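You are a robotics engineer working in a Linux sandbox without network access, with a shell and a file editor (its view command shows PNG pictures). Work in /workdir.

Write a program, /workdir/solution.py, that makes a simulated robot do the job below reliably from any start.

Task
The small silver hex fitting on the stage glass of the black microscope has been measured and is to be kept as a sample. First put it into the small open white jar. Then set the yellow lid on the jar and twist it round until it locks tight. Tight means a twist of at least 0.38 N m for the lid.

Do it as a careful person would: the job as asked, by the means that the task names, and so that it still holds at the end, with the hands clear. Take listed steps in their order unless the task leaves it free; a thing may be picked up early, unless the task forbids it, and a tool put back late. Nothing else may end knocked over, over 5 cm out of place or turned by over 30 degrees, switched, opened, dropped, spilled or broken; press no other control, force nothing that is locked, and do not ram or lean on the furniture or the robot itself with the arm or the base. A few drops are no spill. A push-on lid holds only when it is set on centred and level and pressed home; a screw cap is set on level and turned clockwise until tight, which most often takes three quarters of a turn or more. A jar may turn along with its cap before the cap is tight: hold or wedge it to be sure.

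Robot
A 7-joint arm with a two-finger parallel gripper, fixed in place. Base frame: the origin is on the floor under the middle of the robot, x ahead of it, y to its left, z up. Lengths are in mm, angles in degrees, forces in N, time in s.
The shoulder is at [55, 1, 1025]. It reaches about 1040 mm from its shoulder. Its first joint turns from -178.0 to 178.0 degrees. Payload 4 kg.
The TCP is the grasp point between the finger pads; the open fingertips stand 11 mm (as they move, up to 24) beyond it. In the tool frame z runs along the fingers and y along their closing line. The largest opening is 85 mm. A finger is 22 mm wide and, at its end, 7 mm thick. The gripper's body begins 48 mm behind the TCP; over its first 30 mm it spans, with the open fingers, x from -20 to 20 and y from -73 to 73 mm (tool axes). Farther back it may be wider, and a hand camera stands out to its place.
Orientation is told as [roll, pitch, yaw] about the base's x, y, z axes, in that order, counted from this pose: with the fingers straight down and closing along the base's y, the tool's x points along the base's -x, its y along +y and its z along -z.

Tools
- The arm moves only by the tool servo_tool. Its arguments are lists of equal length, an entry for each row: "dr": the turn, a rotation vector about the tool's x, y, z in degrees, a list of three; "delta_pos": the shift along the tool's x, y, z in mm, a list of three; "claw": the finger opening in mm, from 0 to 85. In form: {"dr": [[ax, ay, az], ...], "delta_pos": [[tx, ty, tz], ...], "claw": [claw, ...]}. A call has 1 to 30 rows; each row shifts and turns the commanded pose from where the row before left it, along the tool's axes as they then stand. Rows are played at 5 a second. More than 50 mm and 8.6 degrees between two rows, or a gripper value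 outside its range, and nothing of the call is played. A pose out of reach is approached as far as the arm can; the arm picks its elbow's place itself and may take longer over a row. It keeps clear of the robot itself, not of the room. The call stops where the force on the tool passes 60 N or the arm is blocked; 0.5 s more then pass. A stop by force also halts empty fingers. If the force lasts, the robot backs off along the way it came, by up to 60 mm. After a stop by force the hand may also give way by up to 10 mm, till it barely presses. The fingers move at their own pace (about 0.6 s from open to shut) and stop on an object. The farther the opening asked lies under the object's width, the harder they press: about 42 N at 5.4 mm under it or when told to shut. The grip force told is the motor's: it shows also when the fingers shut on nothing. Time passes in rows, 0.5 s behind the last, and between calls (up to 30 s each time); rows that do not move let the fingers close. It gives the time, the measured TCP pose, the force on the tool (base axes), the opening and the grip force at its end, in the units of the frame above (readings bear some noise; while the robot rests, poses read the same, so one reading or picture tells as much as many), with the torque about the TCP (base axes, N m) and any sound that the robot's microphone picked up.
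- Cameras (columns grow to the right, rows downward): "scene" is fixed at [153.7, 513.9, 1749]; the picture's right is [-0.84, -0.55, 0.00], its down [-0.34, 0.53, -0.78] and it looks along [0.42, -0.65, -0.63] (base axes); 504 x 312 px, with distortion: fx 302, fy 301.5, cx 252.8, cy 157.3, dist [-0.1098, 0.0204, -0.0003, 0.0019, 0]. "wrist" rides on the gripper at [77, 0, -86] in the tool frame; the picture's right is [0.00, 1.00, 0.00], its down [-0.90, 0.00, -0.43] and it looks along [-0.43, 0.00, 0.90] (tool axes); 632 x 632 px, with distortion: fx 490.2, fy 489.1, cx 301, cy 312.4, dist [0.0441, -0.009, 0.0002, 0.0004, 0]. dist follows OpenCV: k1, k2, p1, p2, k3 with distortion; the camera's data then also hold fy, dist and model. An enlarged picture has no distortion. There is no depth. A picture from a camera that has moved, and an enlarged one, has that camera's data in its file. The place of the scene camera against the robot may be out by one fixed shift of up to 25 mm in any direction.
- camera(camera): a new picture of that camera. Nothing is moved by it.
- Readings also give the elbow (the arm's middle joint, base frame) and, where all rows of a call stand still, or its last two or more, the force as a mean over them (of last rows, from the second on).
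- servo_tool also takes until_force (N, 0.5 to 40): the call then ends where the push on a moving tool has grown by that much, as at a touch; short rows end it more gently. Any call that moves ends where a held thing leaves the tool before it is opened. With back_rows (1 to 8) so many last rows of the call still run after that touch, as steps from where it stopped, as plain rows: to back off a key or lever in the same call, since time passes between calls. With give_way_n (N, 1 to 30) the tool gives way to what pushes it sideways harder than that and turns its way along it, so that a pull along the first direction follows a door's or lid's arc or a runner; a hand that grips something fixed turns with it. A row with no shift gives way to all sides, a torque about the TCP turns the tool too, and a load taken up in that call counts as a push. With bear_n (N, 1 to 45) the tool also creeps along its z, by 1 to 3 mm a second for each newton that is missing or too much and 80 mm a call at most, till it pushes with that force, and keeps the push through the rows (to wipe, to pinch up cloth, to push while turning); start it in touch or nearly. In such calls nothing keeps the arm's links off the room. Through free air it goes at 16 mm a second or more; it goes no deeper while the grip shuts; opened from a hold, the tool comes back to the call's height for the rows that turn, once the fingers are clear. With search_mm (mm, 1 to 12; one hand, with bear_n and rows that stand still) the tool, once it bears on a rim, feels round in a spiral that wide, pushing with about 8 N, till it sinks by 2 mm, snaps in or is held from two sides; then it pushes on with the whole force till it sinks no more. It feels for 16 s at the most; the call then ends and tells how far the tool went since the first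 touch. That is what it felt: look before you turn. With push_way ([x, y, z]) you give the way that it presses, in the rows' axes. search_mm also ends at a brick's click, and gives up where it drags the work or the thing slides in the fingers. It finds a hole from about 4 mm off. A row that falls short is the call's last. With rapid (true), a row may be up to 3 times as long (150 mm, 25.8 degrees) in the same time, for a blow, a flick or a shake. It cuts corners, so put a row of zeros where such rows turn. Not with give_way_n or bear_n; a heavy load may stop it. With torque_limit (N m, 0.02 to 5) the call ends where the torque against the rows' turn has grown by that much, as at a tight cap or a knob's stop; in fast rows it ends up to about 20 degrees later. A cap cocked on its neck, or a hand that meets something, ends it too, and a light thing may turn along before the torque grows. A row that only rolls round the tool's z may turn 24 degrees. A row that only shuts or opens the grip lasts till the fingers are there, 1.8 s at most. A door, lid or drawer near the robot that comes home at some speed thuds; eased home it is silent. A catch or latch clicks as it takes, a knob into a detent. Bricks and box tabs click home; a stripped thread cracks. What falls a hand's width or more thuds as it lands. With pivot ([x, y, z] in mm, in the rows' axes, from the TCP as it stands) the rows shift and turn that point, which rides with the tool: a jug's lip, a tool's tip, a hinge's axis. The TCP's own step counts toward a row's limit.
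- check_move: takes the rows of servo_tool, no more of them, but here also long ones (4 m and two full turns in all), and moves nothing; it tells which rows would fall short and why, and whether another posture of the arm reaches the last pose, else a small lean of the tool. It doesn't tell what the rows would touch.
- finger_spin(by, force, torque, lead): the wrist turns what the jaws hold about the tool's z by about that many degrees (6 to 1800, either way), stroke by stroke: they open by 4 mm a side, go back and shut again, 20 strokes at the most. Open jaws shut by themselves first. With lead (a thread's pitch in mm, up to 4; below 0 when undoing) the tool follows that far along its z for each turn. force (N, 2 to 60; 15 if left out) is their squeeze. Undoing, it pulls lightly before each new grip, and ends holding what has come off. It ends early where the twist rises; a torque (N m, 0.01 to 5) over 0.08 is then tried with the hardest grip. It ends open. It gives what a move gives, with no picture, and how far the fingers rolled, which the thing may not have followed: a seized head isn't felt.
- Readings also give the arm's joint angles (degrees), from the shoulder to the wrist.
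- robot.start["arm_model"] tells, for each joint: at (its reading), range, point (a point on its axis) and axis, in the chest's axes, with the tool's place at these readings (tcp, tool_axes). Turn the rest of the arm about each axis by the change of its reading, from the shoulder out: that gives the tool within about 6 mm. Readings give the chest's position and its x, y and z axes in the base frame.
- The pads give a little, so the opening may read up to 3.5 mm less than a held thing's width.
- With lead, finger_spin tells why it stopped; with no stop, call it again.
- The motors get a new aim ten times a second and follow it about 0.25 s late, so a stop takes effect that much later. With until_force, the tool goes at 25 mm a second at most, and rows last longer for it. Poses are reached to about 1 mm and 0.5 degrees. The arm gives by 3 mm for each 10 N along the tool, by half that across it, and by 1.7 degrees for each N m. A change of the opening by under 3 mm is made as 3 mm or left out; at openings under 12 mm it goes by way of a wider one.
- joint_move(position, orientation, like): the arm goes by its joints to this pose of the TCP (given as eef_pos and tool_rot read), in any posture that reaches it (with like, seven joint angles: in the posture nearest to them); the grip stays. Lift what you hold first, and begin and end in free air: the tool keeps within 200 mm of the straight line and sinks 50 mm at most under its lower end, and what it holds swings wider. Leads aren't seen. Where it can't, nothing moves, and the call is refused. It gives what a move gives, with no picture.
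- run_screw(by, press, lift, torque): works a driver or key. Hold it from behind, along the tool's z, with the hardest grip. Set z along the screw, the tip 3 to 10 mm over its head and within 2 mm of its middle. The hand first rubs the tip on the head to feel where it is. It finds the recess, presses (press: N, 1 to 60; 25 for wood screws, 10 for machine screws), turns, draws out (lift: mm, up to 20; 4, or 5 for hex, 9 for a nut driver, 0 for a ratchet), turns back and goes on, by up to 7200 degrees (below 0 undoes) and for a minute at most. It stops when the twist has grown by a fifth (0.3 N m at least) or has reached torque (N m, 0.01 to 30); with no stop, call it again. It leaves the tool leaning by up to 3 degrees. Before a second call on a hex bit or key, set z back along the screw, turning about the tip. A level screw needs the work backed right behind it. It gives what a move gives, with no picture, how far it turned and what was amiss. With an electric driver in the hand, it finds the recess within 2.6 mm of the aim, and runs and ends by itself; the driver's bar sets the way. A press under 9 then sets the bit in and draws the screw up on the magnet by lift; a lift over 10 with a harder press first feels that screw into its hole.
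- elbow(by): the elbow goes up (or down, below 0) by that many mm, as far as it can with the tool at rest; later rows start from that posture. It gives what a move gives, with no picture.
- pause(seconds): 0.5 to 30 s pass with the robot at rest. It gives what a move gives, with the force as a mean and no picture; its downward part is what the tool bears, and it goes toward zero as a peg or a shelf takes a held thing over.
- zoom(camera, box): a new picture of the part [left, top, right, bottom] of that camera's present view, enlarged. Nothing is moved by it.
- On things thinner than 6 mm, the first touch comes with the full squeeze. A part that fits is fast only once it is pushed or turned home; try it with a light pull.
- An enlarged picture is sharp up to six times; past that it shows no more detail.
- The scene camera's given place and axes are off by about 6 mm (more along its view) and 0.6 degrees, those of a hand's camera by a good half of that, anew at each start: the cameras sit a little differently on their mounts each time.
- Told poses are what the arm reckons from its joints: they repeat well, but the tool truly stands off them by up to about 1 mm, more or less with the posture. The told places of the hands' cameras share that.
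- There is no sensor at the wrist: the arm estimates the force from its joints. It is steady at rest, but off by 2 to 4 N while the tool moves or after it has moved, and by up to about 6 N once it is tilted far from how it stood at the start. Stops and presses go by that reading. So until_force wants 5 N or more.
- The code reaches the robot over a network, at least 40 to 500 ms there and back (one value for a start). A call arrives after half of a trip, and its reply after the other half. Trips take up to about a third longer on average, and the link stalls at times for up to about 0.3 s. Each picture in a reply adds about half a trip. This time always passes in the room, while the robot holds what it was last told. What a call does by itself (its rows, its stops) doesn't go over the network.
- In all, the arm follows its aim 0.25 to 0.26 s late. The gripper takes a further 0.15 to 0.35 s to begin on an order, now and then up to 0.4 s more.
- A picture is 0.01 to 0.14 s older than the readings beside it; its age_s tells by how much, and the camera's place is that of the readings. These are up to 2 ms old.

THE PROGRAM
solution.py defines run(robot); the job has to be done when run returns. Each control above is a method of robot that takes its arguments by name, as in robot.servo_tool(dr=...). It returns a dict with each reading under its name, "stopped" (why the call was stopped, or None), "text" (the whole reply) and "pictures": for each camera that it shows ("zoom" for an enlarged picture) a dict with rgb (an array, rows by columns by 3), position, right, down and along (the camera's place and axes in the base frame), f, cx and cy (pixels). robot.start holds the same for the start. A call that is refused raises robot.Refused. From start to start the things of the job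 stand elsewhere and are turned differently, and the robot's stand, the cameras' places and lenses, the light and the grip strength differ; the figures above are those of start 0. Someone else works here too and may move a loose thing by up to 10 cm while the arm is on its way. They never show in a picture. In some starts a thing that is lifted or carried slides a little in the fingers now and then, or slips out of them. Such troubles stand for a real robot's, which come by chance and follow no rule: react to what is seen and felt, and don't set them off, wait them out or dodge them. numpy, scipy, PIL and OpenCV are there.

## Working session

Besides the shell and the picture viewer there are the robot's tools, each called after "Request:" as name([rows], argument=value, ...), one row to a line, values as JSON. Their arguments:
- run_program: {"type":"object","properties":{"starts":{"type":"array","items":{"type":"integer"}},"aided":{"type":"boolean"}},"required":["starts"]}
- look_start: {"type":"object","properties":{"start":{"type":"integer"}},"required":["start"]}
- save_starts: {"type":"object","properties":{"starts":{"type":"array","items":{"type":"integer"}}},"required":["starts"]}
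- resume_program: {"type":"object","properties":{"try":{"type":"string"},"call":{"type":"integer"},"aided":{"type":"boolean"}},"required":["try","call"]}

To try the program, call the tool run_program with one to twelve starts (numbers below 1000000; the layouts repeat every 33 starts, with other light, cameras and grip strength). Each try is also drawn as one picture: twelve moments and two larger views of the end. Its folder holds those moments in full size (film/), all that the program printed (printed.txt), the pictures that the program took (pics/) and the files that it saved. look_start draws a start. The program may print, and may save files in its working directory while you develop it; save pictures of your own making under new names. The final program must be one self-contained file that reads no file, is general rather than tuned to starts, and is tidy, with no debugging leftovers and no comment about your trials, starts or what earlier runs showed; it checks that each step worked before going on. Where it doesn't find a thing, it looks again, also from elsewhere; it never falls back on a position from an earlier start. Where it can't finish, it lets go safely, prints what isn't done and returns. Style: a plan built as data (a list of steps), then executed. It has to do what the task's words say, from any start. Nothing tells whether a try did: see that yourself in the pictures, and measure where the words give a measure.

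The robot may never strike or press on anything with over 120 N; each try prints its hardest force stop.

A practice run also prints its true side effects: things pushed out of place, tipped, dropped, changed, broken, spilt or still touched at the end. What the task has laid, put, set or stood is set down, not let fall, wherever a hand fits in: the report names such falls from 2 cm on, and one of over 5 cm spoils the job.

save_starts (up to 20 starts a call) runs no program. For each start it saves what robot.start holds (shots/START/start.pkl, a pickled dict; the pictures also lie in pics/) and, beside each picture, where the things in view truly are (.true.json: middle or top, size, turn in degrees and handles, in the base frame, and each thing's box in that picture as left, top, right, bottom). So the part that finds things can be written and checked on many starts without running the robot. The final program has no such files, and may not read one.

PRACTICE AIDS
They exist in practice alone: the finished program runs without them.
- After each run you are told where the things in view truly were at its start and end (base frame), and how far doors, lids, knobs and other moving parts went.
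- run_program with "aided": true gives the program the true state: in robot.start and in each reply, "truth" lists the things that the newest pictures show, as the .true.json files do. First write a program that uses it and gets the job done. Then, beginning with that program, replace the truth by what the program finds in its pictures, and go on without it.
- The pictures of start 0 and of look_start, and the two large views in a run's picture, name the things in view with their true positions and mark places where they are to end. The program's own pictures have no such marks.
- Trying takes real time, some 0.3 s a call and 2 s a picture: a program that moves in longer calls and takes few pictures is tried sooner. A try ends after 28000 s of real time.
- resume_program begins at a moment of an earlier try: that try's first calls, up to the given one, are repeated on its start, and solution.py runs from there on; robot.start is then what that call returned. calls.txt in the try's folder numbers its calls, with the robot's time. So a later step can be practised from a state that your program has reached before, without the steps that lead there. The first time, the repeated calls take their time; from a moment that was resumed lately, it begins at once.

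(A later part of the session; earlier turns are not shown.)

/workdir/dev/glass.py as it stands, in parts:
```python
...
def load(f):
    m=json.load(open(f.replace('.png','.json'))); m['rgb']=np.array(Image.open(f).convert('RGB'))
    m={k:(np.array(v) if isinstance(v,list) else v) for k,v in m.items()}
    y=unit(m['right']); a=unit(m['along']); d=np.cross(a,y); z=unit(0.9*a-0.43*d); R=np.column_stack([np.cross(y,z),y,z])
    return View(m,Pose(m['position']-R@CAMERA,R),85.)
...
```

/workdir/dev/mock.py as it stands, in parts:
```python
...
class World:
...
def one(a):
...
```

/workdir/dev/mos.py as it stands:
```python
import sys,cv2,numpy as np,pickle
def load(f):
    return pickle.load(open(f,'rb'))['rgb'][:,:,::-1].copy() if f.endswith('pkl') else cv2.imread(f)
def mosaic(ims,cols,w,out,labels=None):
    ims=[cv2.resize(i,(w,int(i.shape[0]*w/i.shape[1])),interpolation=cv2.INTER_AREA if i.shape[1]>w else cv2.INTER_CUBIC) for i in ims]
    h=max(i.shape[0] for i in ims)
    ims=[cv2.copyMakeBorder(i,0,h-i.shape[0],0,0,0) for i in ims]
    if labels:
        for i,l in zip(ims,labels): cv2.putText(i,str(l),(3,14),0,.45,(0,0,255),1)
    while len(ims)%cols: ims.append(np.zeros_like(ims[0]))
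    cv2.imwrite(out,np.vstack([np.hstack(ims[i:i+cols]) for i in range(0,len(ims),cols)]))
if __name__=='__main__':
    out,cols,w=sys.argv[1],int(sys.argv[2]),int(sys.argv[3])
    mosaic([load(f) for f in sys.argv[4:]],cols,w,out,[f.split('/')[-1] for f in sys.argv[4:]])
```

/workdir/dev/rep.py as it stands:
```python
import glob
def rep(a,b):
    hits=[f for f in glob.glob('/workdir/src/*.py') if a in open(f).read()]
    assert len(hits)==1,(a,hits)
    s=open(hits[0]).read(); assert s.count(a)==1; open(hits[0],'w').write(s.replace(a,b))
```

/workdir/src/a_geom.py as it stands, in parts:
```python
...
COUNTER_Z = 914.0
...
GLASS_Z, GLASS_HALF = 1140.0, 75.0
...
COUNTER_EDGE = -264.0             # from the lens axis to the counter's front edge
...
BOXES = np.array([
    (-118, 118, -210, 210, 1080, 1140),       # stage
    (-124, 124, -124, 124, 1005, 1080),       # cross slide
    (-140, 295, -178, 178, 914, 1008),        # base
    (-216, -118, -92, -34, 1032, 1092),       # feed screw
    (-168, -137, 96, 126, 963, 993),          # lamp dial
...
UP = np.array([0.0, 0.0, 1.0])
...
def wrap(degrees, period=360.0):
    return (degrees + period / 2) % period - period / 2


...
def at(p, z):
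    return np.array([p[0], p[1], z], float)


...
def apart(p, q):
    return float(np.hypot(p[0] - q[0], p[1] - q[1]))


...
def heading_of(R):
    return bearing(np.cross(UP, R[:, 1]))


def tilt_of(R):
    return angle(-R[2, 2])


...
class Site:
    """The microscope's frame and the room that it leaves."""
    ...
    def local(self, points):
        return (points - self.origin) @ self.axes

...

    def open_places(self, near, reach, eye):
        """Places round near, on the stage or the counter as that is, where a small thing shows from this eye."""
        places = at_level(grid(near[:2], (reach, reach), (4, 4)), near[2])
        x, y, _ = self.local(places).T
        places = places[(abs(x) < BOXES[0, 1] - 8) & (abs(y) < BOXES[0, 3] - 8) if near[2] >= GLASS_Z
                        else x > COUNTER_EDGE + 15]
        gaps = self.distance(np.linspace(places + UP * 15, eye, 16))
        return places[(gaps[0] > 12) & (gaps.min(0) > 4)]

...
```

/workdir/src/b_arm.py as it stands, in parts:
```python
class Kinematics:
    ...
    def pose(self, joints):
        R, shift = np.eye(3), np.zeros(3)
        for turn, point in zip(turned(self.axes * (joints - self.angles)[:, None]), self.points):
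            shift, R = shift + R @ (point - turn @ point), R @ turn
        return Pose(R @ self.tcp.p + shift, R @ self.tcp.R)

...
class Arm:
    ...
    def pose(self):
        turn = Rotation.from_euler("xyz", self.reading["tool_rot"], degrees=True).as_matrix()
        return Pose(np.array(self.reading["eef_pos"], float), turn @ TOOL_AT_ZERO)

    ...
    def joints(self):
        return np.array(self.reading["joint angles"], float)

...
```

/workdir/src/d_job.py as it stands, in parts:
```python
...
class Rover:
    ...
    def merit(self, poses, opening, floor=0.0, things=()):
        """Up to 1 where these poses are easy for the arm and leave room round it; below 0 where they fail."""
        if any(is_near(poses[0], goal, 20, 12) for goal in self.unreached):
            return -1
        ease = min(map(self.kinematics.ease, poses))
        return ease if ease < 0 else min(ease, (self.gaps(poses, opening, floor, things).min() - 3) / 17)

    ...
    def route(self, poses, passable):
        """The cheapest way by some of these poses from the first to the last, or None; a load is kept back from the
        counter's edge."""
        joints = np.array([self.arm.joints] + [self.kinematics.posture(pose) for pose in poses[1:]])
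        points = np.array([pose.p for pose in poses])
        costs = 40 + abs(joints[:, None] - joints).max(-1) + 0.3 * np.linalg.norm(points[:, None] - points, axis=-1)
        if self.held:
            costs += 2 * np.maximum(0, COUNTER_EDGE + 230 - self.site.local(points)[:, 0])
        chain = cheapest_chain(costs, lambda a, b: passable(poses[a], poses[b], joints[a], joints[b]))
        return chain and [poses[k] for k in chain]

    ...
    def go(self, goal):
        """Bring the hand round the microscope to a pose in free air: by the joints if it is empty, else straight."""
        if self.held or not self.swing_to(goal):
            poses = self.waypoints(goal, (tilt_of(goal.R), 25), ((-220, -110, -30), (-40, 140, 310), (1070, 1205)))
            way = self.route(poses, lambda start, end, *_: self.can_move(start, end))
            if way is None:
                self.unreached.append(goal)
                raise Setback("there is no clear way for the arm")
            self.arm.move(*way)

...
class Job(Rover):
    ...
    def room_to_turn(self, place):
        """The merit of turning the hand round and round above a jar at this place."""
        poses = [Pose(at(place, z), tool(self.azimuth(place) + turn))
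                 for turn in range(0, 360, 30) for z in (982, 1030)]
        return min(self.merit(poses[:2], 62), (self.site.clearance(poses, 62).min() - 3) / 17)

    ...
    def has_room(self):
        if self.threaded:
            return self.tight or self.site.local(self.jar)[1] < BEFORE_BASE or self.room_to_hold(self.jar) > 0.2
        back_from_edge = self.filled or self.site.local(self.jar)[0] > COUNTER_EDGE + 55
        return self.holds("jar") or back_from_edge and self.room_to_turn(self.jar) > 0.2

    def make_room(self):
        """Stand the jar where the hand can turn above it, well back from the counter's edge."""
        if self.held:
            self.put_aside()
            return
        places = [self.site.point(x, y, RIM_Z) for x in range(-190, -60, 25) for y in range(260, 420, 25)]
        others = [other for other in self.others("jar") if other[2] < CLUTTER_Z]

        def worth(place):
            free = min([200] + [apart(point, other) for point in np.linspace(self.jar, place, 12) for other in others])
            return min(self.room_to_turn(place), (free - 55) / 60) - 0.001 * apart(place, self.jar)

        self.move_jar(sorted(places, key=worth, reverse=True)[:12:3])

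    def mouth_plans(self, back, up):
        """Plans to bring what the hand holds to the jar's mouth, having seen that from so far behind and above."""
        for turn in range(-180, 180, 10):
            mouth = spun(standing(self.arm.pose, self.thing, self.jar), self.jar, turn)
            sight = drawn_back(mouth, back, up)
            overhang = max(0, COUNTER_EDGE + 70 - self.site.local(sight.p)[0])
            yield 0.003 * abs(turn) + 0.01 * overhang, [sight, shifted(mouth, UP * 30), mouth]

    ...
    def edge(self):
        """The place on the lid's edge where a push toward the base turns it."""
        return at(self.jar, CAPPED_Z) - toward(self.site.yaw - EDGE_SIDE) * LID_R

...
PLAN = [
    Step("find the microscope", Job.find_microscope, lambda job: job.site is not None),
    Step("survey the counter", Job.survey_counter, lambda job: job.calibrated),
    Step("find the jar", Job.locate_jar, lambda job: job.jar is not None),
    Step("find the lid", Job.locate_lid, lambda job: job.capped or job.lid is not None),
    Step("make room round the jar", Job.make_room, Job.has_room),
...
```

```bash
cd /workdir && cat dev/lib.py | head -30; cat dev/slips.py | head -40; cat dev/drop.py | head -30; nproc; grep -h "left the tool" runs/09*/printed.txt runs/08*/printed.txt | cut -c1-90 | sort | uniq -c | sort -rn | head -30
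```

```text
import glob,pickle,json,time,sys
exec(''.join(open(f).read() for f in sorted(glob.glob('/workdir/src/*.py'))))
np.set_printoptions(precision=2,suppress=True,linewidth=200)
sys.path.insert(0,'/workdir/dev')
from mos import mosaic
def TT(s):
    T={}
    for c in('scene','wrist'):
        for t in json.load(open(f'/workdir/shots/{s}/pics/000_{c}.true.json'))['things']: T.setdefault(t['name'],t)
    return T
def V(p,mount=np.zeros(6)):
    return View(p['pic']) if p['tag']=='scene' else View(p['pic'],Pose(*p['pose']),p['gap'],mount)
SH=np.array([60,0,1025.])
JAR='yellow-lidded specimen jar'; STAGE='measuring microscope stage'; FIT='hex fitting'
import glob,re,sys
import numpy as np
for f in sorted(glob.glob('runs/*/log.txt')):
    L=open(f).read().split('\n'); site=None; step=''
    for i,l in enumerate(L):
        m=re.search(r'find_glass \(array\(\[\s*([-\d.]+),\s*([-\d.]+).*\), (?:np.float64\()?([-\d.]+)',l)
        if m: site=[float(x) for x in m.groups()]
        if l.startswith('STEP'): step=l[5:].split(' call')[0]
        if 'left the tool' in l and site and '[' in l:
            p=[float(x) for x in re.search(r'\[([^\]]*)\]',l).group(1).split()]
            name='fit' if 'fitting' in step else 'lid' if 'lid' in step else 'jar'
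            nxt=None
            for k in L[i:]:
                m=re.search(name+r'\[(-?\d+), (-?\d+), (-?\d+)\]y\S+?t(\d+)',k)
                if m: nxt=[float(x) for x in m.groups()]; break
            def loc(p):
                a=np.radians(site[2]); d=np.array(p[:2])-site[:2]
                return [int(d@(np.cos(a),np.sin(a))),int(d@(-np.sin(a),np.cos(a))),int(p[2])]
            print(f.split('/')[1][-12:],name,step[:22].ljust(22),loc(p),'->',nxt and loc(nxt),nxt and int(nxt[3]))

ATTEMPTS = 30
DROPS = 4
_look = Rover.look
def look(self):
    self.arm.rest(); r = self.robot.camera(camera="wrist")
    v = View(r["pictures"]["wrist"], self.arm.pose, self.arm.gap, self.mount); v.truth = r.get('truth'); return v
Rover.look = look
if 'REAL' not in globals():
  def pick_out_fitting(view, near, reach, site, things):
    for t in view.truth or []:
        if t['name'] == 'hex fitting' and abs(t['centre'][2] - near[2] - 14) < 6 and apart(t['centre'], near) < 250:
            c = np.array(t['centre'], float)
            if np.isfinite(view.sample(view.light, c + circle(20, 8))).all() and site.distance(np.linspace(c + UP * 6, view.position, 60)).min() > 0:
                return find_fitting(view, at(c, near[2]), 4)
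def drop(j):
    if not hasattr(j, 'n'): j.n = 0
    rng = np.random.default_rng(int(j.site.origin[0] * 100) % 100000 + j.n)
    j.n += 1
    if j.n > DROPS: return Job.bottle_fitting(j)
    for _ in range(50):
        p = j.site.point(rng.uniform(-140, 0), rng.uniform(235, 400), rng.uniform(990, 1190)) if j.n != 2 else j.site.point(rng.uniform(-80, 0), rng.uniform(100, 170), rng.uniform(1190, 1220))
        if min(apart(p, o) for o in j.others('fitting')) < 70: continue
        try: pose = j.best([(0.002 * abs(t), [spun(standing(j.arm.pose, j.thing, p), p, t)]) for t in range(-180, 180, 20)], 38, CLUTTER_Z); break
        except Setback: pass
    pose = pose[0]; pose = Pose(pose.p, pose.R @ turned((0, rng.uniform(-6, 6), 0)))
    j.go(pose); j.check_hold()
    j.lose('fitting', j.thing.p); j.held = None; j.arm.claw = 40
    j.arm.play(between(j.arm.pose, shifted(j.arm.pose, toward(j.site.yaw + 90) * rng.uniform(1, 90)), 30, 7)); j.arm.play([j.arm.pose] * 5)
    print('DROP', j.site.local(p))
2
      5 take the fitting: the arm did not get there (stopped in row 3: the held thing left the too
      2 put the fitting into the jar: the arm did not get there (stopped in row 22: the held thing
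      2 make room round the jar: the arm did not get there (stopped in row 8: the held thing left 
      1 wedge the jar: the arm did not get there (stopped in row 7: the held thing left the tool; 
      1 wedge the jar: the arm did not get there (stopped in row 6: the held thing left the tool; 
      1 shift the fitting to where it can be taken: the arm did not get there (stopped in row 8: t
      1 shift the fitting to where it can be taken: the arm did not get there (stopped in row 7: t
      1 shift the fitting to where it can be taken: the arm did not get there (stopped in row 3: t
      1 set the lid on the jar: the arm did not get there (stopped in row 5: the held thing left t
      1 put the fitting into the jar: the arm did not get there (stopped in row 9: the held thing 
      1 put the fitting into the jar: the arm did not get there (stopped in row 5: the held thing 
      1 put the fitting into the jar: the arm did not get there (stopped in row 3: the held thing 
      1 put the fitting into the jar: the arm did not get there (stopped in row 23: the held thing
      1 put the fitting into the jar: the arm did not get there (stopped in row 19: the held thing
      1 put the fitting into the jar: the arm did not get there (stopped in row 17: the held thing
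      1 put the fitting into the jar: the arm did not get there (stopped in row 10: the held thing
      1 0.0 [540.5, 310.3, 966.1] stopped in row 1: the held thing left the tool; the commanded po
```

```bash
cd /workdir && cat > dev/paths.py <<'EOF'
# paths.py [starts]: the fitting's way from the stage to the jar, in the microscope's frame
src=open('/workdir/dev/mock.py').read().split("if __name__=='__main__':")[0]
exec(src)
_visit=World.visit
class Done(BaseException): pass
def visit(w,pose,q=None,free=False):
    _visit(w,pose,q,free)
    if w.held=='fitting': PATH.append(w.site.local(w.th['fitting'].p))
    if w.filled: PATH.append(w.site.local(w.th['jar'].p)); raise Done
World.visit=visit
def path(s):
    global PATH; PATH=[]
    try: one((s,0))
    except Done: pass
    return np.array(PATH)
if __name__=='__main__':
    S=list(eval(sys.argv[1]))
    with Pool() as p: R=p.map(path,S,1)
    from PIL import Image,ImageDraw
    n=7; W=Image.new('RGB',(n*230,((len(S)+n-1)//n)*260),'white')
    for k,(s,P) in enumerate(zip(S,R)):
        im=Image.new('RGB',(230,260),'white'); d=ImageDraw.Draw(im)
        f=lambda x,y:(215-(y+100)*.36,130-x*.36)
        def box(x0,x1,y0,y1,c): d.rectangle([f(x1,y1),f(x0,y0)],outline=c)
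        box(-118,118,-100,210,'black'); box(-140,200,-100,178,'gray'); d.line([f(COUNTER_EDGE,-100),f(COUNTER_EDGE,500)],fill='blue')
        for x,y,z in P[:-1]:
            t=np.clip((z-980)/230,0,1); u,v=f(x,y); d.ellipse([u-2,v-2,u+2,v+2],fill=(int(255*t),int(180*(1-t)),0))
        u,v=f(*P[-1][:2]); d.ellipse([u-10,v-10,u+10,v+10],outline='black')
        off=(P[:-1,1]>210)|(P[:-1,0]<-118)
        d.text((3,3),f'{s} n{len(P)} minx{P[:-1,0].min():.0f} hi{(off&(P[:-1,2]>1060)).sum()}',fill='black')
        W.paste(im,(230*(k%n),260*(k//n)))
    W.save('/workdir/dev/paths.png'); pickle.dump(dict(zip(S,R)),open('/workdir/dev/paths.pkl','wb'))
EOF
time python dev/paths.py "range(33)"
```

```text
real	1m25.086s
user	2m44.034s
sys	0m1.749s
```

View /workdir/dev/paths.png

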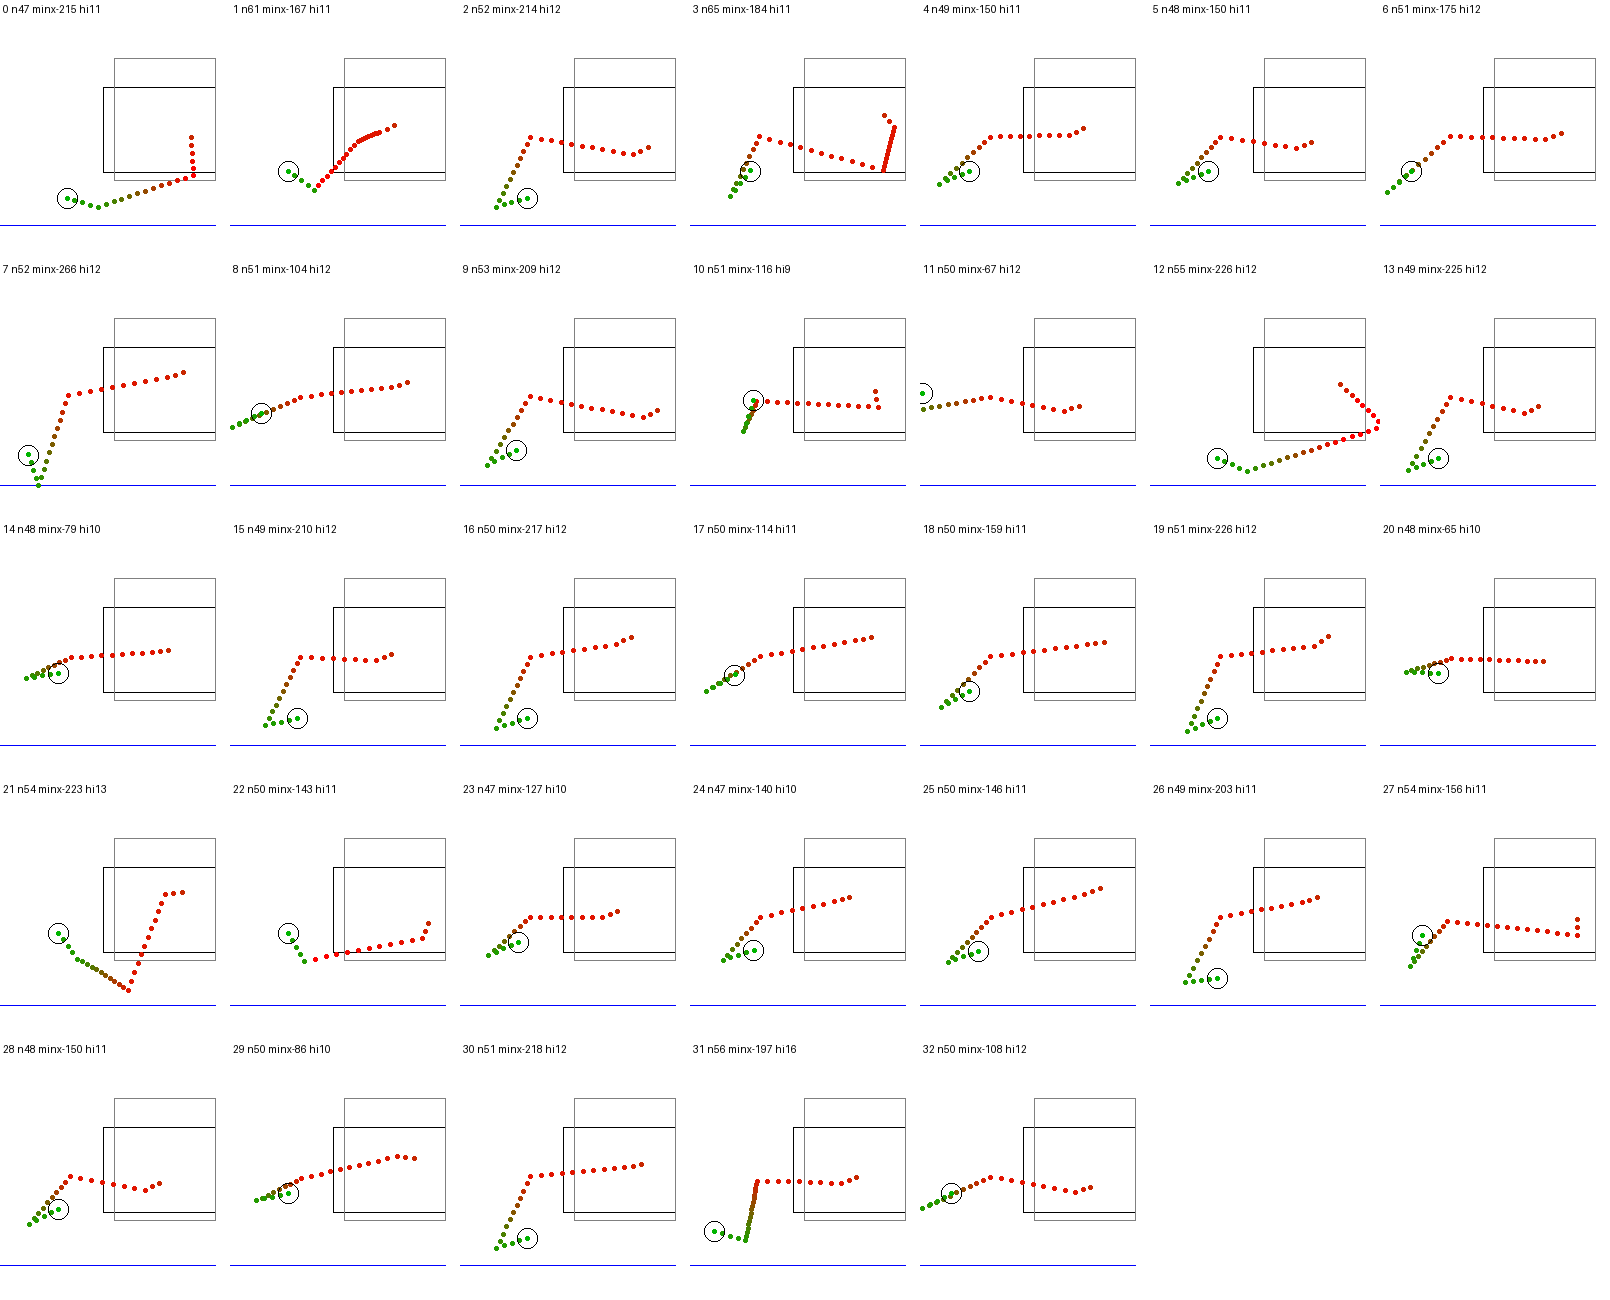

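```bash
cd /workdir && python dev/slips.py | tail -n 40; python - <<'EOF'
import pickle,numpy as np
P=pickle.load(open('/workdir/dev/paths.pkl','rb'))
np.set_printoptions(precision=0,suppress=True,linewidth=200)
print(P[12][:36].T)
print(P[2][:32].T)
EOF
```

```text
066_start2 fit put the fitting into t [-77, 33, 1195] -> [-66, 16, 1155] 0
067_start4 jar make room round the ja [-121, 385, 995] -> [-61, 398, 943] 0
067_start4 fit put the fitting into t [-133, 274, 1082] -> [-143, 296, 929] 1
068_start2 jar wedge the jar          [-212, 200, 996] -> [-179, 205, 943] 0
068_start5 jar make room round the ja [-93, 362, 995] -> [-96, 444, 943] 0
071_start8 fit put the fitting into t [-66, 383, 1135] -> [-72, 267, 926] 99
071_start8 fit shift the fitting to w [-141, 297, 1030] -> [-152, 256, 926] 99
071_start8 fit put the fitting into t [-125, 300, 1055] -> [-15, 186, 926] 99
071_start8 fit shift the fitting to w [-9, 256, 964] -> [-14, 251, 926] 99
074_start12 fit take the fitting       [-34, -63, 1200] -> [-7, -51, 1155] 0
074_start14 jar make room round the ja [-70, 339, 997] -> [-56, 347, 943] 0
074_start14 fit put the fitting into t [-32, 317, 1194] -> [-21, 302, 929] 0
074_start14 fit shift the fitting to w [-20, 302, 1006] -> [-29, 282, 929] 0
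074_start14 fit shift the fitting to w [-29, 282, 998] -> [-54, 249, 926] 99
075_start14 fit take the fitting       [-6, 86, 1205] -> [7, 65, 1155] 0
075_start14 jar wedge the jar          [-193, 317, 994] -> [-134, 327, 943] 0
075_start17 jar wedge the jar          [-212, 343, 995] -> [-187, 381, 943] 0
075_start17 jar wedge the jar          [-186, 49, 1001] -> [-167, 52, 943] 0
075_start18 fit put the fitting into t [-12, 200, 1200] -> [9, 117, 1155] 0
077_start26 fit put the fitting into t [-26, 289, 1204] -> [30, 287, 926] 99
077_start26 fit put the fitting into t [-191, 244, 1127] -> [-85, 373, 926] 99
077_start26 fit shift the fitting to w [-86, 356, 994] -> [-111, 383, 926] 99
077_start26 fit put the fitting into t [-124, 332, 1040] -> [-235, 152, 926] 99
078_start28 fit put the fitting into t [-100, 143, 1203] -> [-94, 121, 1155] 0
078_start28 fit put the fitting into t [-114, 274, 1204] -> [-520, 46, 12] 99
078_start30 fit put the fitting into t [-30, 309, 1204] -> [93, 202, 929] 0
078_start30 fit take the fitting       [74, 258, 978] -> [124, 260, 926] 99
078_start30 fit shift the fitting to w [96, 288, 989] -> [92, 250, 929] 0
078_start31 fit put the fitting into t [-65, 165, 1203] -> [-10, 127, 1152] 99
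085_start35 jar make room round the ja [-186, 301, 994] -> [-161, 239, 943] 0
085_start38 jar put the jar back       [-211, 79, 997] -> [-179, 74, 943] 0
085_start38 jar put the jar back       [-211, 78, 997] -> [-179, 74, 943] 0
087_start62 fit take the fitting       [40, 38, 1194] -> [42, 18, 1155] 0
087_start64 fit take the fitting       [-81, -56, 1203] -> [-64, -52, 1155] 0
087_start64 fit put the fitting into t [-55, 148, 1204] -> [-59, 64, 1155] 0
087_start64 fit put the fitting into t [-137, 315, 1090] -> [-105, 316, 926] 99
087_start64 fit take the fitting       [-104, 356, 992] -> [-101, 277, 926] 99
087_start64 jar wedge the jar          [-211, 256, 993] -> [-188, 295, 943] 1
087_start67 fit take the fitting       [-10, 93, 1203] -> [-1, 67, 1155] 0
089_start67 fit put the fitting into t [-44, 172, 1205] -> [-23, 122, 1155] 0
[[  15.   -0.  -15.  -15.  -30.  -44.  -58.  -72.  -86. -100. -100. -108. -115. -123. -130. -137. -145. -152. -159. -167. -174. -181. -189. -196. -204. -211. -218. -226. -226. -226. -226. -217.
  -208. -199. -190. -190.]
 [ -32.  -48.  -64.  -64.  -79.  -94. -109. -124. -139. -154. -154. -131. -109.  -86.  -64.  -41.  -19.    3.   26.   48.   71.   93.  115.  138.  160.  183.  205.  227.  227.  227.  227.  248.
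   269.  290.  311.  311.]
 [1160. 1172. 1183. 1183. 1203. 1222. 1241. 1261. 1280. 1299. 1299. 1282. 1265. 1249. 1232. 1215. 1198. 1181. 1164. 1147. 1130. 1113. 1096. 1080. 1063. 1046. 1029. 1012. 1012. 1012. 1012. 1010.
  1008. 1005. 1003. 1003.]]
[[ -50.  -59.  -69.  -69.  -64.  -59.  -54.  -49.  -44.  -40.  -35.  -30.  -25.  -20.  -20.  -40.  -59.  -78.  -98. -117. -136. -156. -175. -195. -214. -214. -214. -214. -208. -202. -196. -190.]
 [ -25.   -5.   15.   15.   43.   72.  100.  129.  158.  186.  215.  244.  272.  301.  301.  310.  320.  329.  339.  348.  358.  368.  377.  387.  397.  397.  397.  397.  375.  353.  331.  309.]
 [1160. 1172. 1183. 1183. 1184. 1184. 1184. 1184. 1184. 1184. 1185. 1185. 1185. 1185. 1185. 1168. 1150. 1133. 1116. 1098. 1081. 1064. 1047. 1029. 1012. 1012. 1012. 1012. 1010. 1008. 1005. 1003.]]
```

```bash
cd /workdir && cp -r src dev/src_v10 && cat >> dev/paths.py <<'EOF'
    def risk(P):
        P=P[:-1]; P=P[:np.argmax((np.linalg.norm(P[:,:2]-P[-1,:2],axis=1)<6)&(P[:,2]<1010))+1]; v=np.vstack([[0,0,0],np.diff(P,axis=0)])*5
        x,y,z=P.T; b=lambda h:10+.2*np.maximum(h,0); x=x+v[:,0]*np.sqrt(2*(z-COUNTER_Z)/9810)
        inside=np.maximum(0,np.minimum(118-abs(x),210-abs(y)))
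        r=.5*np.exp(-inside/b(z-GLASS_Z)-np.maximum(0,x-COUNTER_EDGE)/b(z-COUNTER_Z))
        return r.mean()*100,r.sum()*100
    Q=np.array([risk(P) for P in R]); print('risk',Q.mean(0),{s:round(q,1) for s,q in zip(S,Q[:,0].tolist())})
EOF
python - <<'EOF'
exec(open('/workdir/dev/rep.py').read())
rep('''    def open_places(self, near, reach, eye):''','''    def hazard(self, points):
        """From 0 to 1, how readily a small thing that falls from each point would bounce off the counter."""
        x, y, z = np.moveaxis(self.local(points), -1, 0)
        margins = np.minimum(BOXES[0, 1] - abs(x), BOXES[0, 3] - abs(y)), x - COUNTER_EDGE
        return np.exp(-sum(np.maximum(margin, 0) / (10 + 0.2 * np.maximum(z - level, 0))
                           for margin, level in zip(margins, (GLASS_Z, COUNTER_Z))))

    def open_places(self, near, reach, eye):''')
rep('''a load is kept back from the
        counter's edge."""''','''a load is kept low and back
        from the counter's edge."""''')
rep('''        costs = 40 + abs(joints[:, None] - joints).max(-1) + 0.3 * np.linalg.norm(points[:, None] - points, axis=-1)
        if self.held:
            costs += 2 * np.maximum(0, COUNTER_EDGE + 230 - self.site.local(points)[:, 0])
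''','''        hazard = self.site.hazard(np.linspace(points[:, None], points, 12)).mean(0) if self.held else 0
        lengths = np.linalg.norm(points[:, None] - points, axis=-1)
        costs = 40 + abs(joints[:, None] - joints).max(-1) + (0.3 + 30 * hazard) * lengths
''')
rep('''((-220, -110, -30), (-40, 140, 310), (1070, 1205))''','''((-220, -110, -20), (-40, 140, 310), (1040, 1205))''')
rep('''            overhang = max(0, COUNTER_EDGE + 70 - self.site.local(sight.p)[0])
            yield 0.003 * abs(turn) + 0.01 * overhang, [''','''            yield 0.003 * abs(turn) + 5 * self.site.hazard(sight.p), [''')
rep('''self.site.local(self.jar)[0] > COUNTER_EDGE + 55''','''self.site.local(self.jar)[0] > COUNTER_EDGE + 100''')
rep('''for x in range(-190, -60, 25) for y in range(260, 420, 25)]''','''for x in range(-140, -60, 25) for y in range(260, 420, 25)]''')
EOF
python - <<'EOF'
import pickle,numpy as np
R=pickle.load(open('/workdir/dev/paths.pkl','rb')); COUNTER_Z=914;GLASS_Z=1140;COUNTER_EDGE=-264
s=open('/workdir/dev/paths.py').read(); s=s[s.index('    def risk'):]
S=list(R); R=list(R.values()); import textwrap; exec(textwrap.dedent(s))
EOF
time python dev/paths.py "range(33)"
```

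```text
risk [ 2.48358955 78.82910582] {0: 6.9, 1: 3.1, 2: 3.3, 3: 1.4, 4: 0.8, 5: 0.9, 6: 1.2, 7: 11.0, 8: 0.5, 9: 2.6, 10: 0.5, 11: 0.4, 12: 7.8, 13: 4.7, 14: 0.4, 15: 3.3, 16: 3.7, 17: 0.5, 18: 0.9, 19: 4.4, 20: 0.4, 21: 6.6, 22: 3.3, 23: 0.6, 24: 0.7, 25: 0.8, 26: 2.7, 27: 0.9, 28: 0.9, 29: 0.4, 30: 3.7, 31: 2.2, 32: 0.5}Traceback (most recent call last):
  File "/workdir/dev/paths.py", line 28, in <module>
    u,v=f(*P[-1][:2]); d.ellipse([u-10,v-10,u+10,v+10],outline='black')
           ~^^^^
IndexError: index -1 is out of bounds for axis 0 with size 0

real	1m27.793s
user	2m47.993s
sys	0m2.080s
```

```bash
cd /workdir && sed -i 's/^    try: one((s,0))/    try: print(one((s,0))[1][:400])/; s/^    with Pool() as p: R=p.map(path,S,1)/    with Pool() as p: R=p.map(path,S,1)\n    S,R=zip(*[(s,P) for s,P in zip(S,R) if len(P)>5])/' dev/paths.py && time python dev/paths.py "range(33)"
```

```text
19/0 FAIL n40 4s off110 hand(17, 'carry_jar') link(58, 'survey_counter')   1x Traceback (most recent call last): | 1x   File "<string>", line 120, in one | 1x   File "<string>", line 1610, in run | 1x   File "<string>", line 1292, in make_room | 1x   File "<string>", line 1271, in move_jar | 1x   File "<string>", line 1253, in carry_jar | 1x ValueError: not enough values to unpack (expected at lea
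risk [ 1.04 41.01] {0: 1.2, 1: 2.4, 2: 1.0, 3: 0.9, 4: 0.8, 5: 0.8, 6: 1.1, 7: 3.2, 8: 0.3, 9: 1.3, 10: 0.5, 11: 0.4, 12: 4.2, 13: 1.3, 14: 0.4, 15: 0.5, 16: 0.6, 17: 0.4, 18: 0.9, 20: 0.3, 21: 2.1, 22: 1.5, 23: 0.6, 24: 0.7, 25: 0.7, 26: 1.1, 27: 0.5, 28: 0.8, 29: 0.4, 30: 0.4, 31: 1.7, 32: 0.5}
real	1m33.131s
user	2m57.941s
sys	0m2.011s
```

```bash
cd /workdir && python - <<'EOF'
exec(open('/workdir/dev/rep.py').read())
rep('''self.site.local(self.jar)[0] > COUNTER_EDGE + 100''','''self.site.local(self.jar)[0] > COUNTER_EDGE + 55''')
rep('''for x in range(-140, -60, 25) for y in range(260, 420, 25)]''','''for x in range(-190, -60, 25) for y in range(260, 420, 25)]''')
rep('''            return min(self.room_to_turn(place), (free - 55) / 60) - 0.001 * apart(place, self.jar)
''','''            cost = 0.001 * apart(place, self.jar) + 10 * self.site.hazard(place + UP * 30)
            return min(self.room_to_turn(place), (free - 55) / 60) - cost
''')
EOF
time python dev/paths.py "range(33)"; python - <<'EOF'
import pickle,numpy as np
R=pickle.load(open('/workdir/dev/paths.pkl','rb'))
exec(open('/workdir/dev/lib.py').read())
SITES=pickle.load(open('/workdir/dev/sites2.pkl','rb')); LAY=pickle.load(open('/workdir/dev/layouts.pkl','rb'))
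print({s:(Site(*SITES[s]).local(at(LAY[s]['jar'],0))[:2].round().astype(int).tolist(),R[s][-1][:2].round().astype(int).tolist()) for s in R})
EOF
```

```text
risk [ 1.21 48.55] {0: 0.8, 1: 2.2, 2: 1.0, 3: 0.9, 4: 0.8, 5: 0.8, 6: 0.6, 7: 8.7, 8: 0.3, 9: 2.6, 10: 0.5, 11: 0.4, 12: 4.7, 13: 1.1, 14: 0.4, 15: 0.5, 16: 0.6, 17: 0.4, 18: 0.9, 19: 1.5, 20: 0.3, 21: 2.1, 22: 1.5, 23: 0.6, 24: 0.7, 25: 0.7, 26: 0.5, 27: 0.5, 28: 0.8, 29: 0.4, 30: 0.4, 31: 1.6, 32: 0.5}
{0: ([-211, 345], [-115, 335]), 1: ([-178, 218], [-90, 335]), 2: ([-149, 210], [-140, 335]), 3: ([-114, 329], [-114, 329]), 4: ([-2, 382], [-115, 360]), 5: ([29, 285], [-115, 335]), 6: ([-55, 490], [-90, 385]), 7: ([-181, 418], [-181, 418]), 8: ([1, 463], [-65, 410]), 9: ([-169, 340], [-169, 340]), 10: ([-30, 320], [-30, 320]), 11: ([-9, 490], [-9, 490]), 12: ([-186, 227], [-165, 335]), 13: ([-209, 476], [-165, 310]), 14: ([6, 268], [-65, 335]), 15: ([-73, 296], [-90, 335]), 16: ([24, 215], [-90, 335]), 17: ([-70, 373], [-70, 373]), 18: ([-50, 369], [-115, 360]), 19: ([-88, 214], [-165, 310]), 20: ([-27, 235], [-65, 335]), 21: ([-61, 314], [-65, 335]), 22: ([82, 240], [-65, 335]), 23: ([-235, 204], [-90, 335]), 24: ([-112, 320], [-112, 320]), 25: ([-106, 228], [-115, 335]), 26: ([-184, 201], [-90, 335]), 27: ([-72, 380], [-72, 380]), 28: ([-109, 335], [-109, 335]), 29: ([28, 251], [-65, 335]), 30: ([-154, 219], [-65, 335]), 31: ([-171, 428], [-171, 428]), 32: ([-215, 605], [-65, 410])}
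real	1m32.664s
user	2m55.528s
sys	0m2.053s
```

```bash
cd /workdir && python - <<'EOF'
exec(open('/workdir/dev/rep.py').read())
rep('''        back_from_edge = self.filled or self.site.local(self.jar)[0] > COUNTER_EDGE + 55
''','''        back_from_edge = self.filled or self.site.local(self.jar)[0] > COUNTER_EDGE + (55 if self.carried else 110)
''')
EOF
time python dev/paths.py "range(33)"
```

```text
risk [ 0.95 38.99] {0: 0.8, 1: 2.2, 2: 1.0, 3: 0.9, 4: 0.8, 5: 0.8, 6: 0.6, 7: 3.2, 8: 0.3, 9: 0.6, 10: 0.5, 11: 0.4, 12: 4.7, 13: 1.1, 14: 0.4, 15: 0.5, 16: 0.6, 17: 0.4, 18: 0.9, 19: 1.5, 20: 0.3, 21: 2.1, 22: 1.5, 23: 0.6, 24: 0.7, 25: 0.7, 26: 0.5, 27: 0.5, 28: 0.8, 29: 0.4, 30: 0.4, 31: 0.7, 32: 0.5}
real	1m22.177s
user	2m38.800s
sys	0m1.891s
```

View /workdir/dev/paths.png

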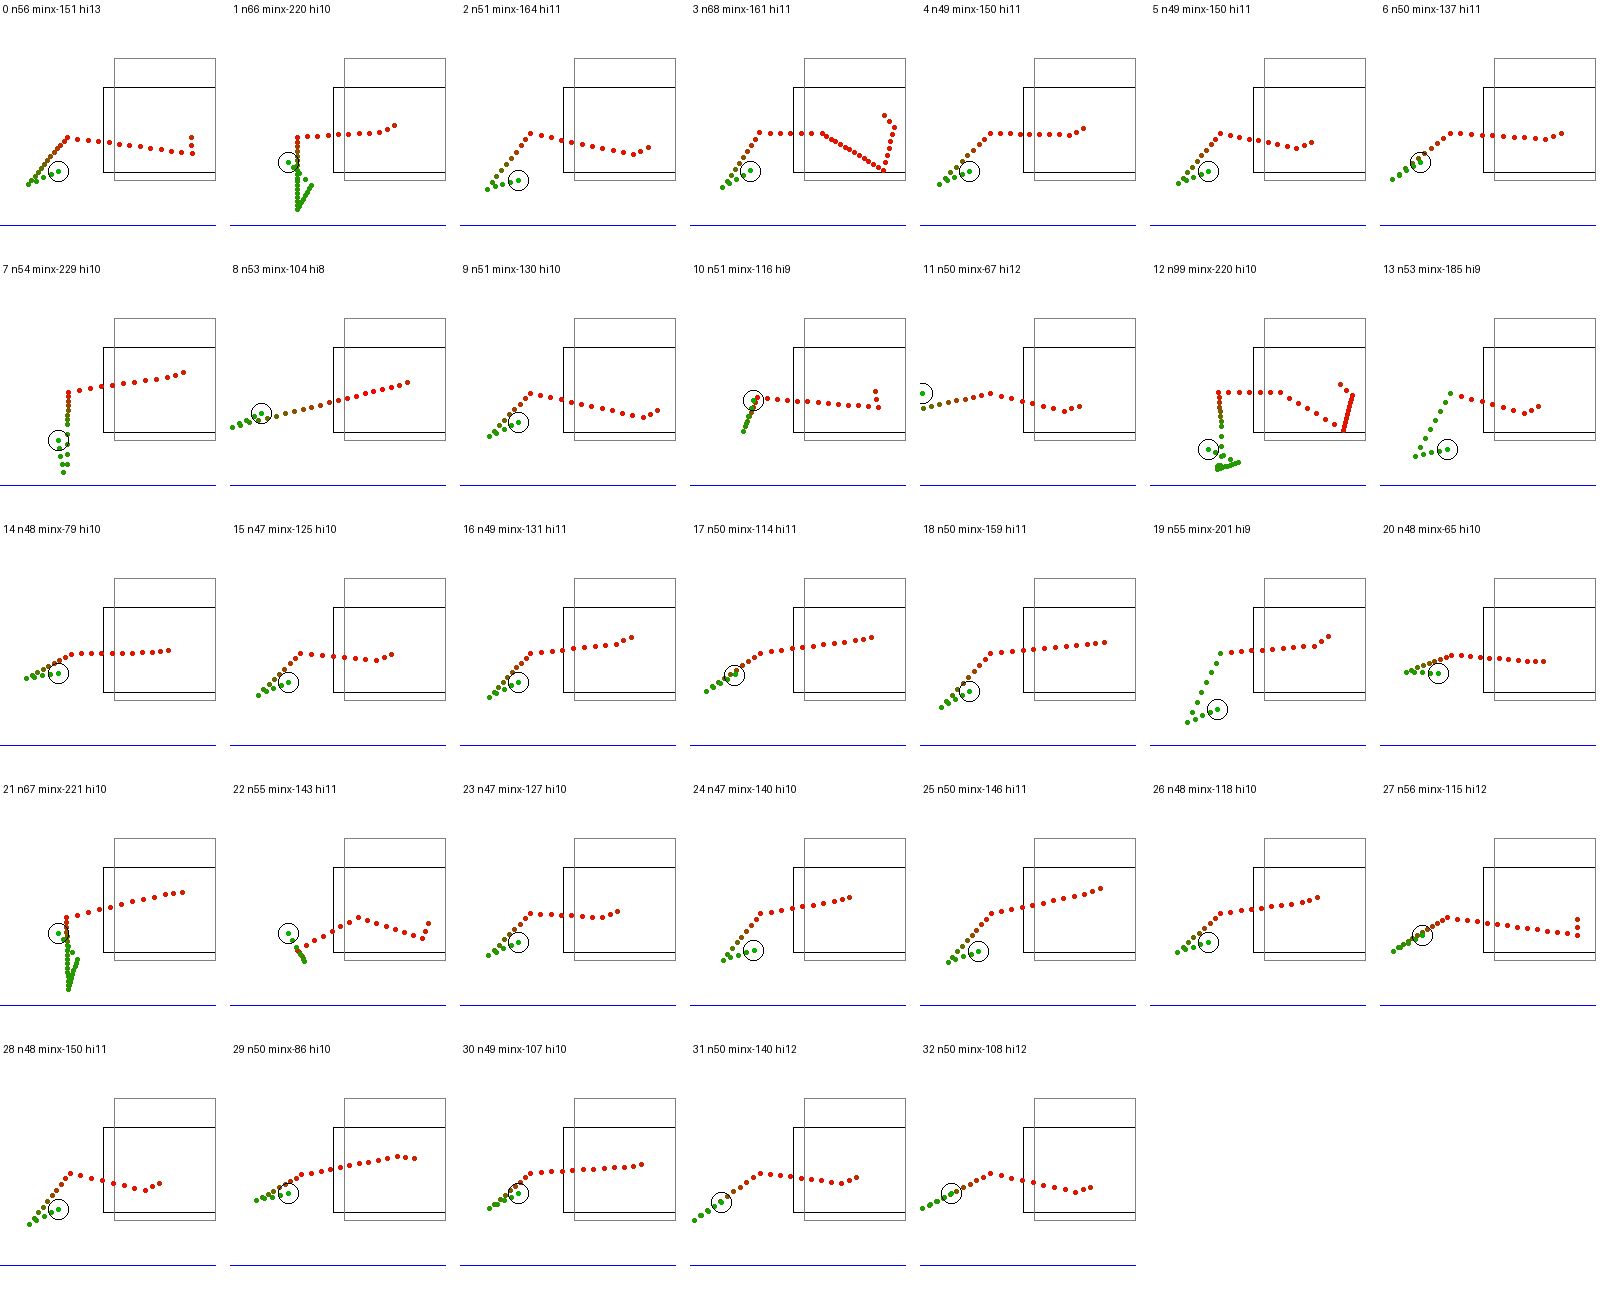

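```bash
cd /workdir && python - <<'EOF'
exec(open('/workdir/dev/rep.py').read())
rep('''            yield 0.003 * abs(turn) + 5 * self.site.hazard(sight.p), [''','''            cost = 0.002 * abs(turn) + 5 * self.site.hazard(sight.p) - 0.003 * self.site.local(sight.p)[1]
            yield cost, [''')
EOF
time python dev/paths.py "range(33)"
```

```text
risk [ 0.95 38.93] {0: 0.8, 1: 2.2, 2: 1.0, 3: 0.9, 4: 0.8, 5: 0.8, 6: 0.6, 7: 3.2, 8: 0.3, 9: 0.6, 10: 0.3, 11: 0.4, 12: 4.7, 13: 1.1, 14: 0.4, 15: 0.5, 16: 0.6, 17: 0.4, 18: 0.9, 19: 1.5, 20: 0.3, 21: 2.1, 22: 1.5, 23: 0.6, 24: 0.7, 25: 0.7, 26: 0.5, 27: 0.5, 28: 0.8, 29: 0.4, 30: 0.4, 31: 0.7, 32: 0.5}
real	1m41.703s
user	3m6.864s
sys	0m2.387s
```

View /workdir/dev/paths.png

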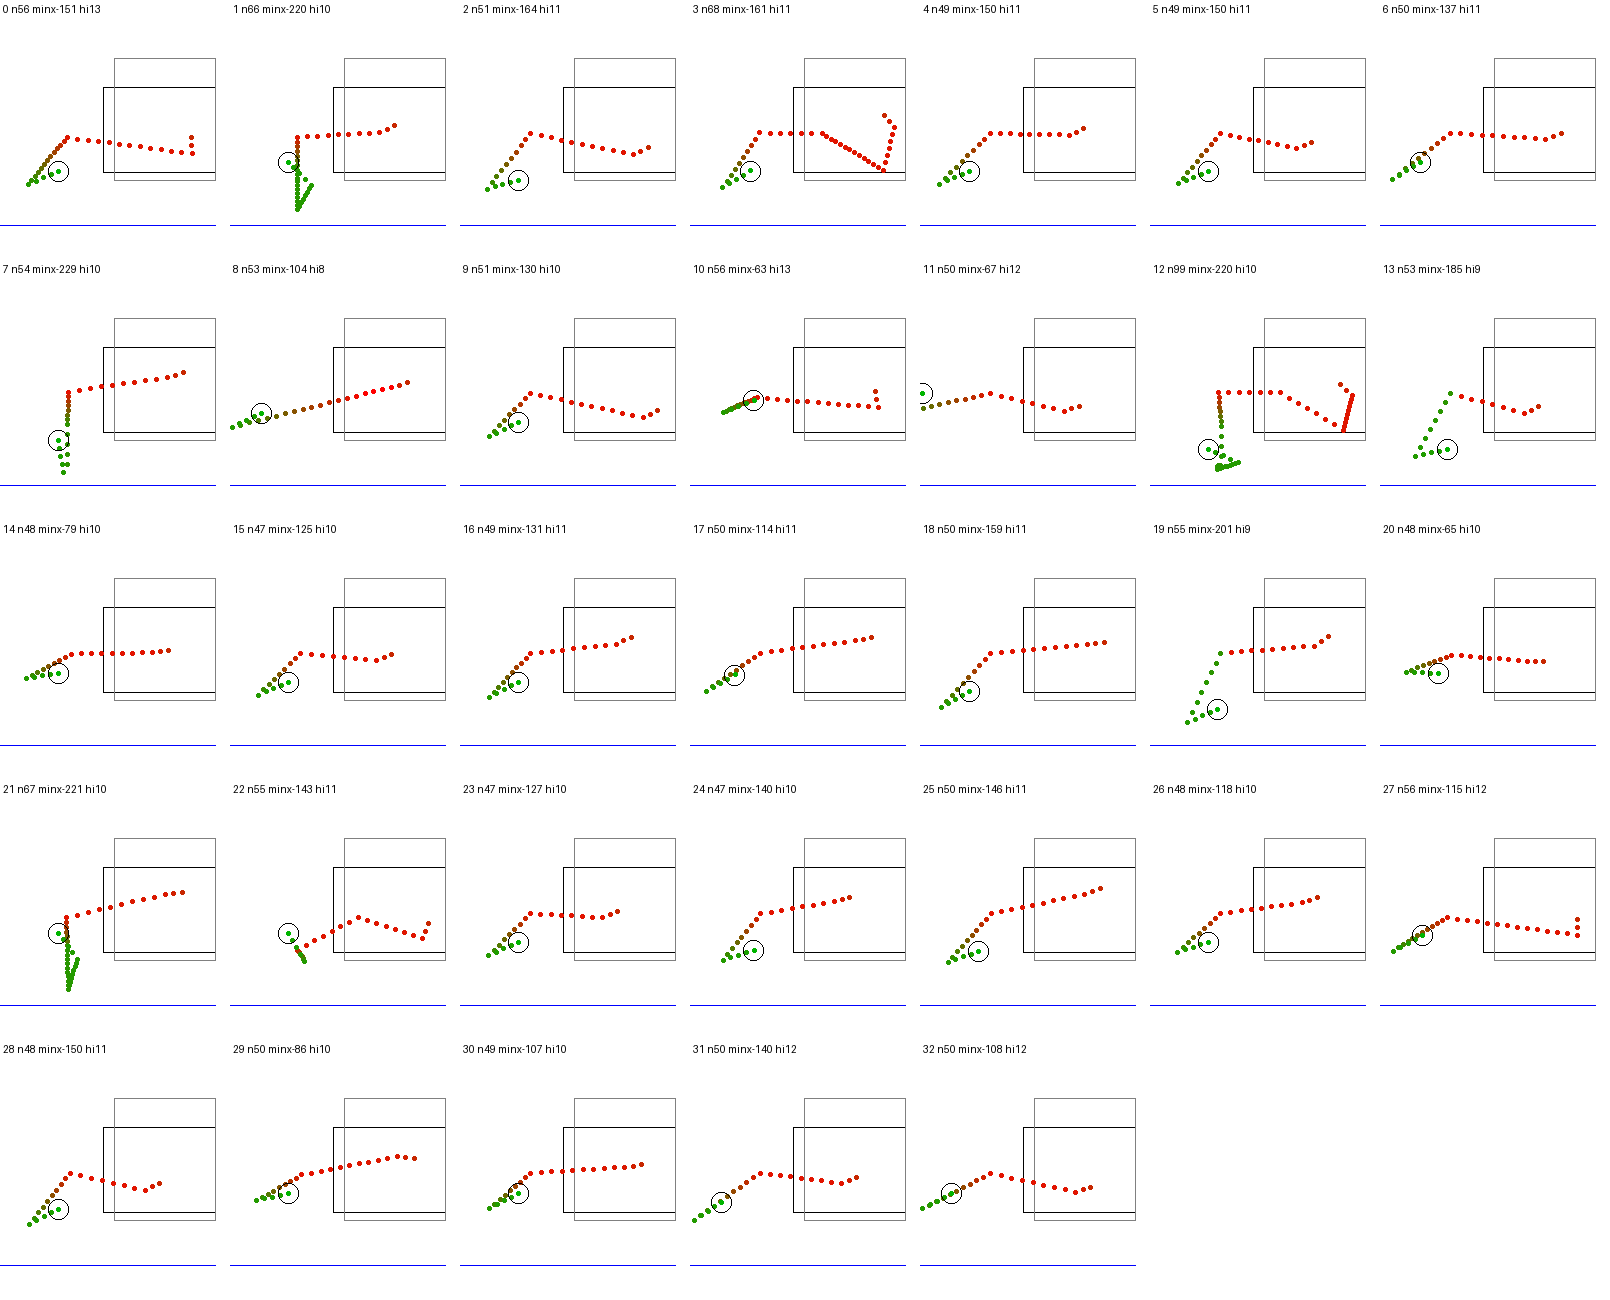

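```bash
cd /workdir && cat > dev/mp.py <<'EOF'
exec(open('/workdir/dev/paths.py').read().split("if __name__=='__main__':")[0])
def bottle(j):
    print('site',j.site.origin[:2].round(),round(j.site.yaw),'robot',j.site.local(j.kinematics.shoulder)[:2].round(),'jar',j.site.local(j.jar)[:2].round(),'hand',round(wrap(heading_of(j.arm.pose.R)-j.site.yaw)),round(tilt_of(j.arm.pose.R)))
    out=[]
    for cost,poses in j.mouth_plans(90,40):
        m=j.merit(poses,22); h=round(wrap(heading_of(poses[0].R)-j.site.yaw))
        if -130<h<130: out.append((h,f'{h}:{min(map(j.kinematics.ease,poses)):.1f}/{m:.1f}/{m-cost:.1f}'))
    print(' '.join(o for _,o in sorted(out))); raise Done
PLAN[8]=PLAN[8]._replace(action=bottle)
for s in eval(sys.argv[1]): print(s,end=' '); path(s)
EOF
python dev/mp.py "[1,7,12,21,22]"
```

```text
Traceback (most recent call last):
  File "/workdir/dev/mp.py", line 1, in <module>
    exec(open('/workdir/dev/paths.py').read().split("if __name__=='__main__':")[0])
    ~~~~^^^^^^^^^^^^^^^^^^^^^^^^^^^^^^^^^^^^^^^^^^^^^^^^^^^^^^^^^^^^^^^^^^^^^^^^^^^
  File "<string>", line 2
    src=open('/workdir/dev/mock.py').read().split("
                                                  ^
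SyntaxError: unterminated string literal (detected at line 2)
```

```bash
cd /workdir && sed -i '1s/.*/exec(open("\/workdir\/dev\/paths.py").read().split("\\nif __name__")[0])/' dev/mp.py && python dev/mp.py "[1,7,12,21,22]"
```

```text
1 7 12 21 22 
```

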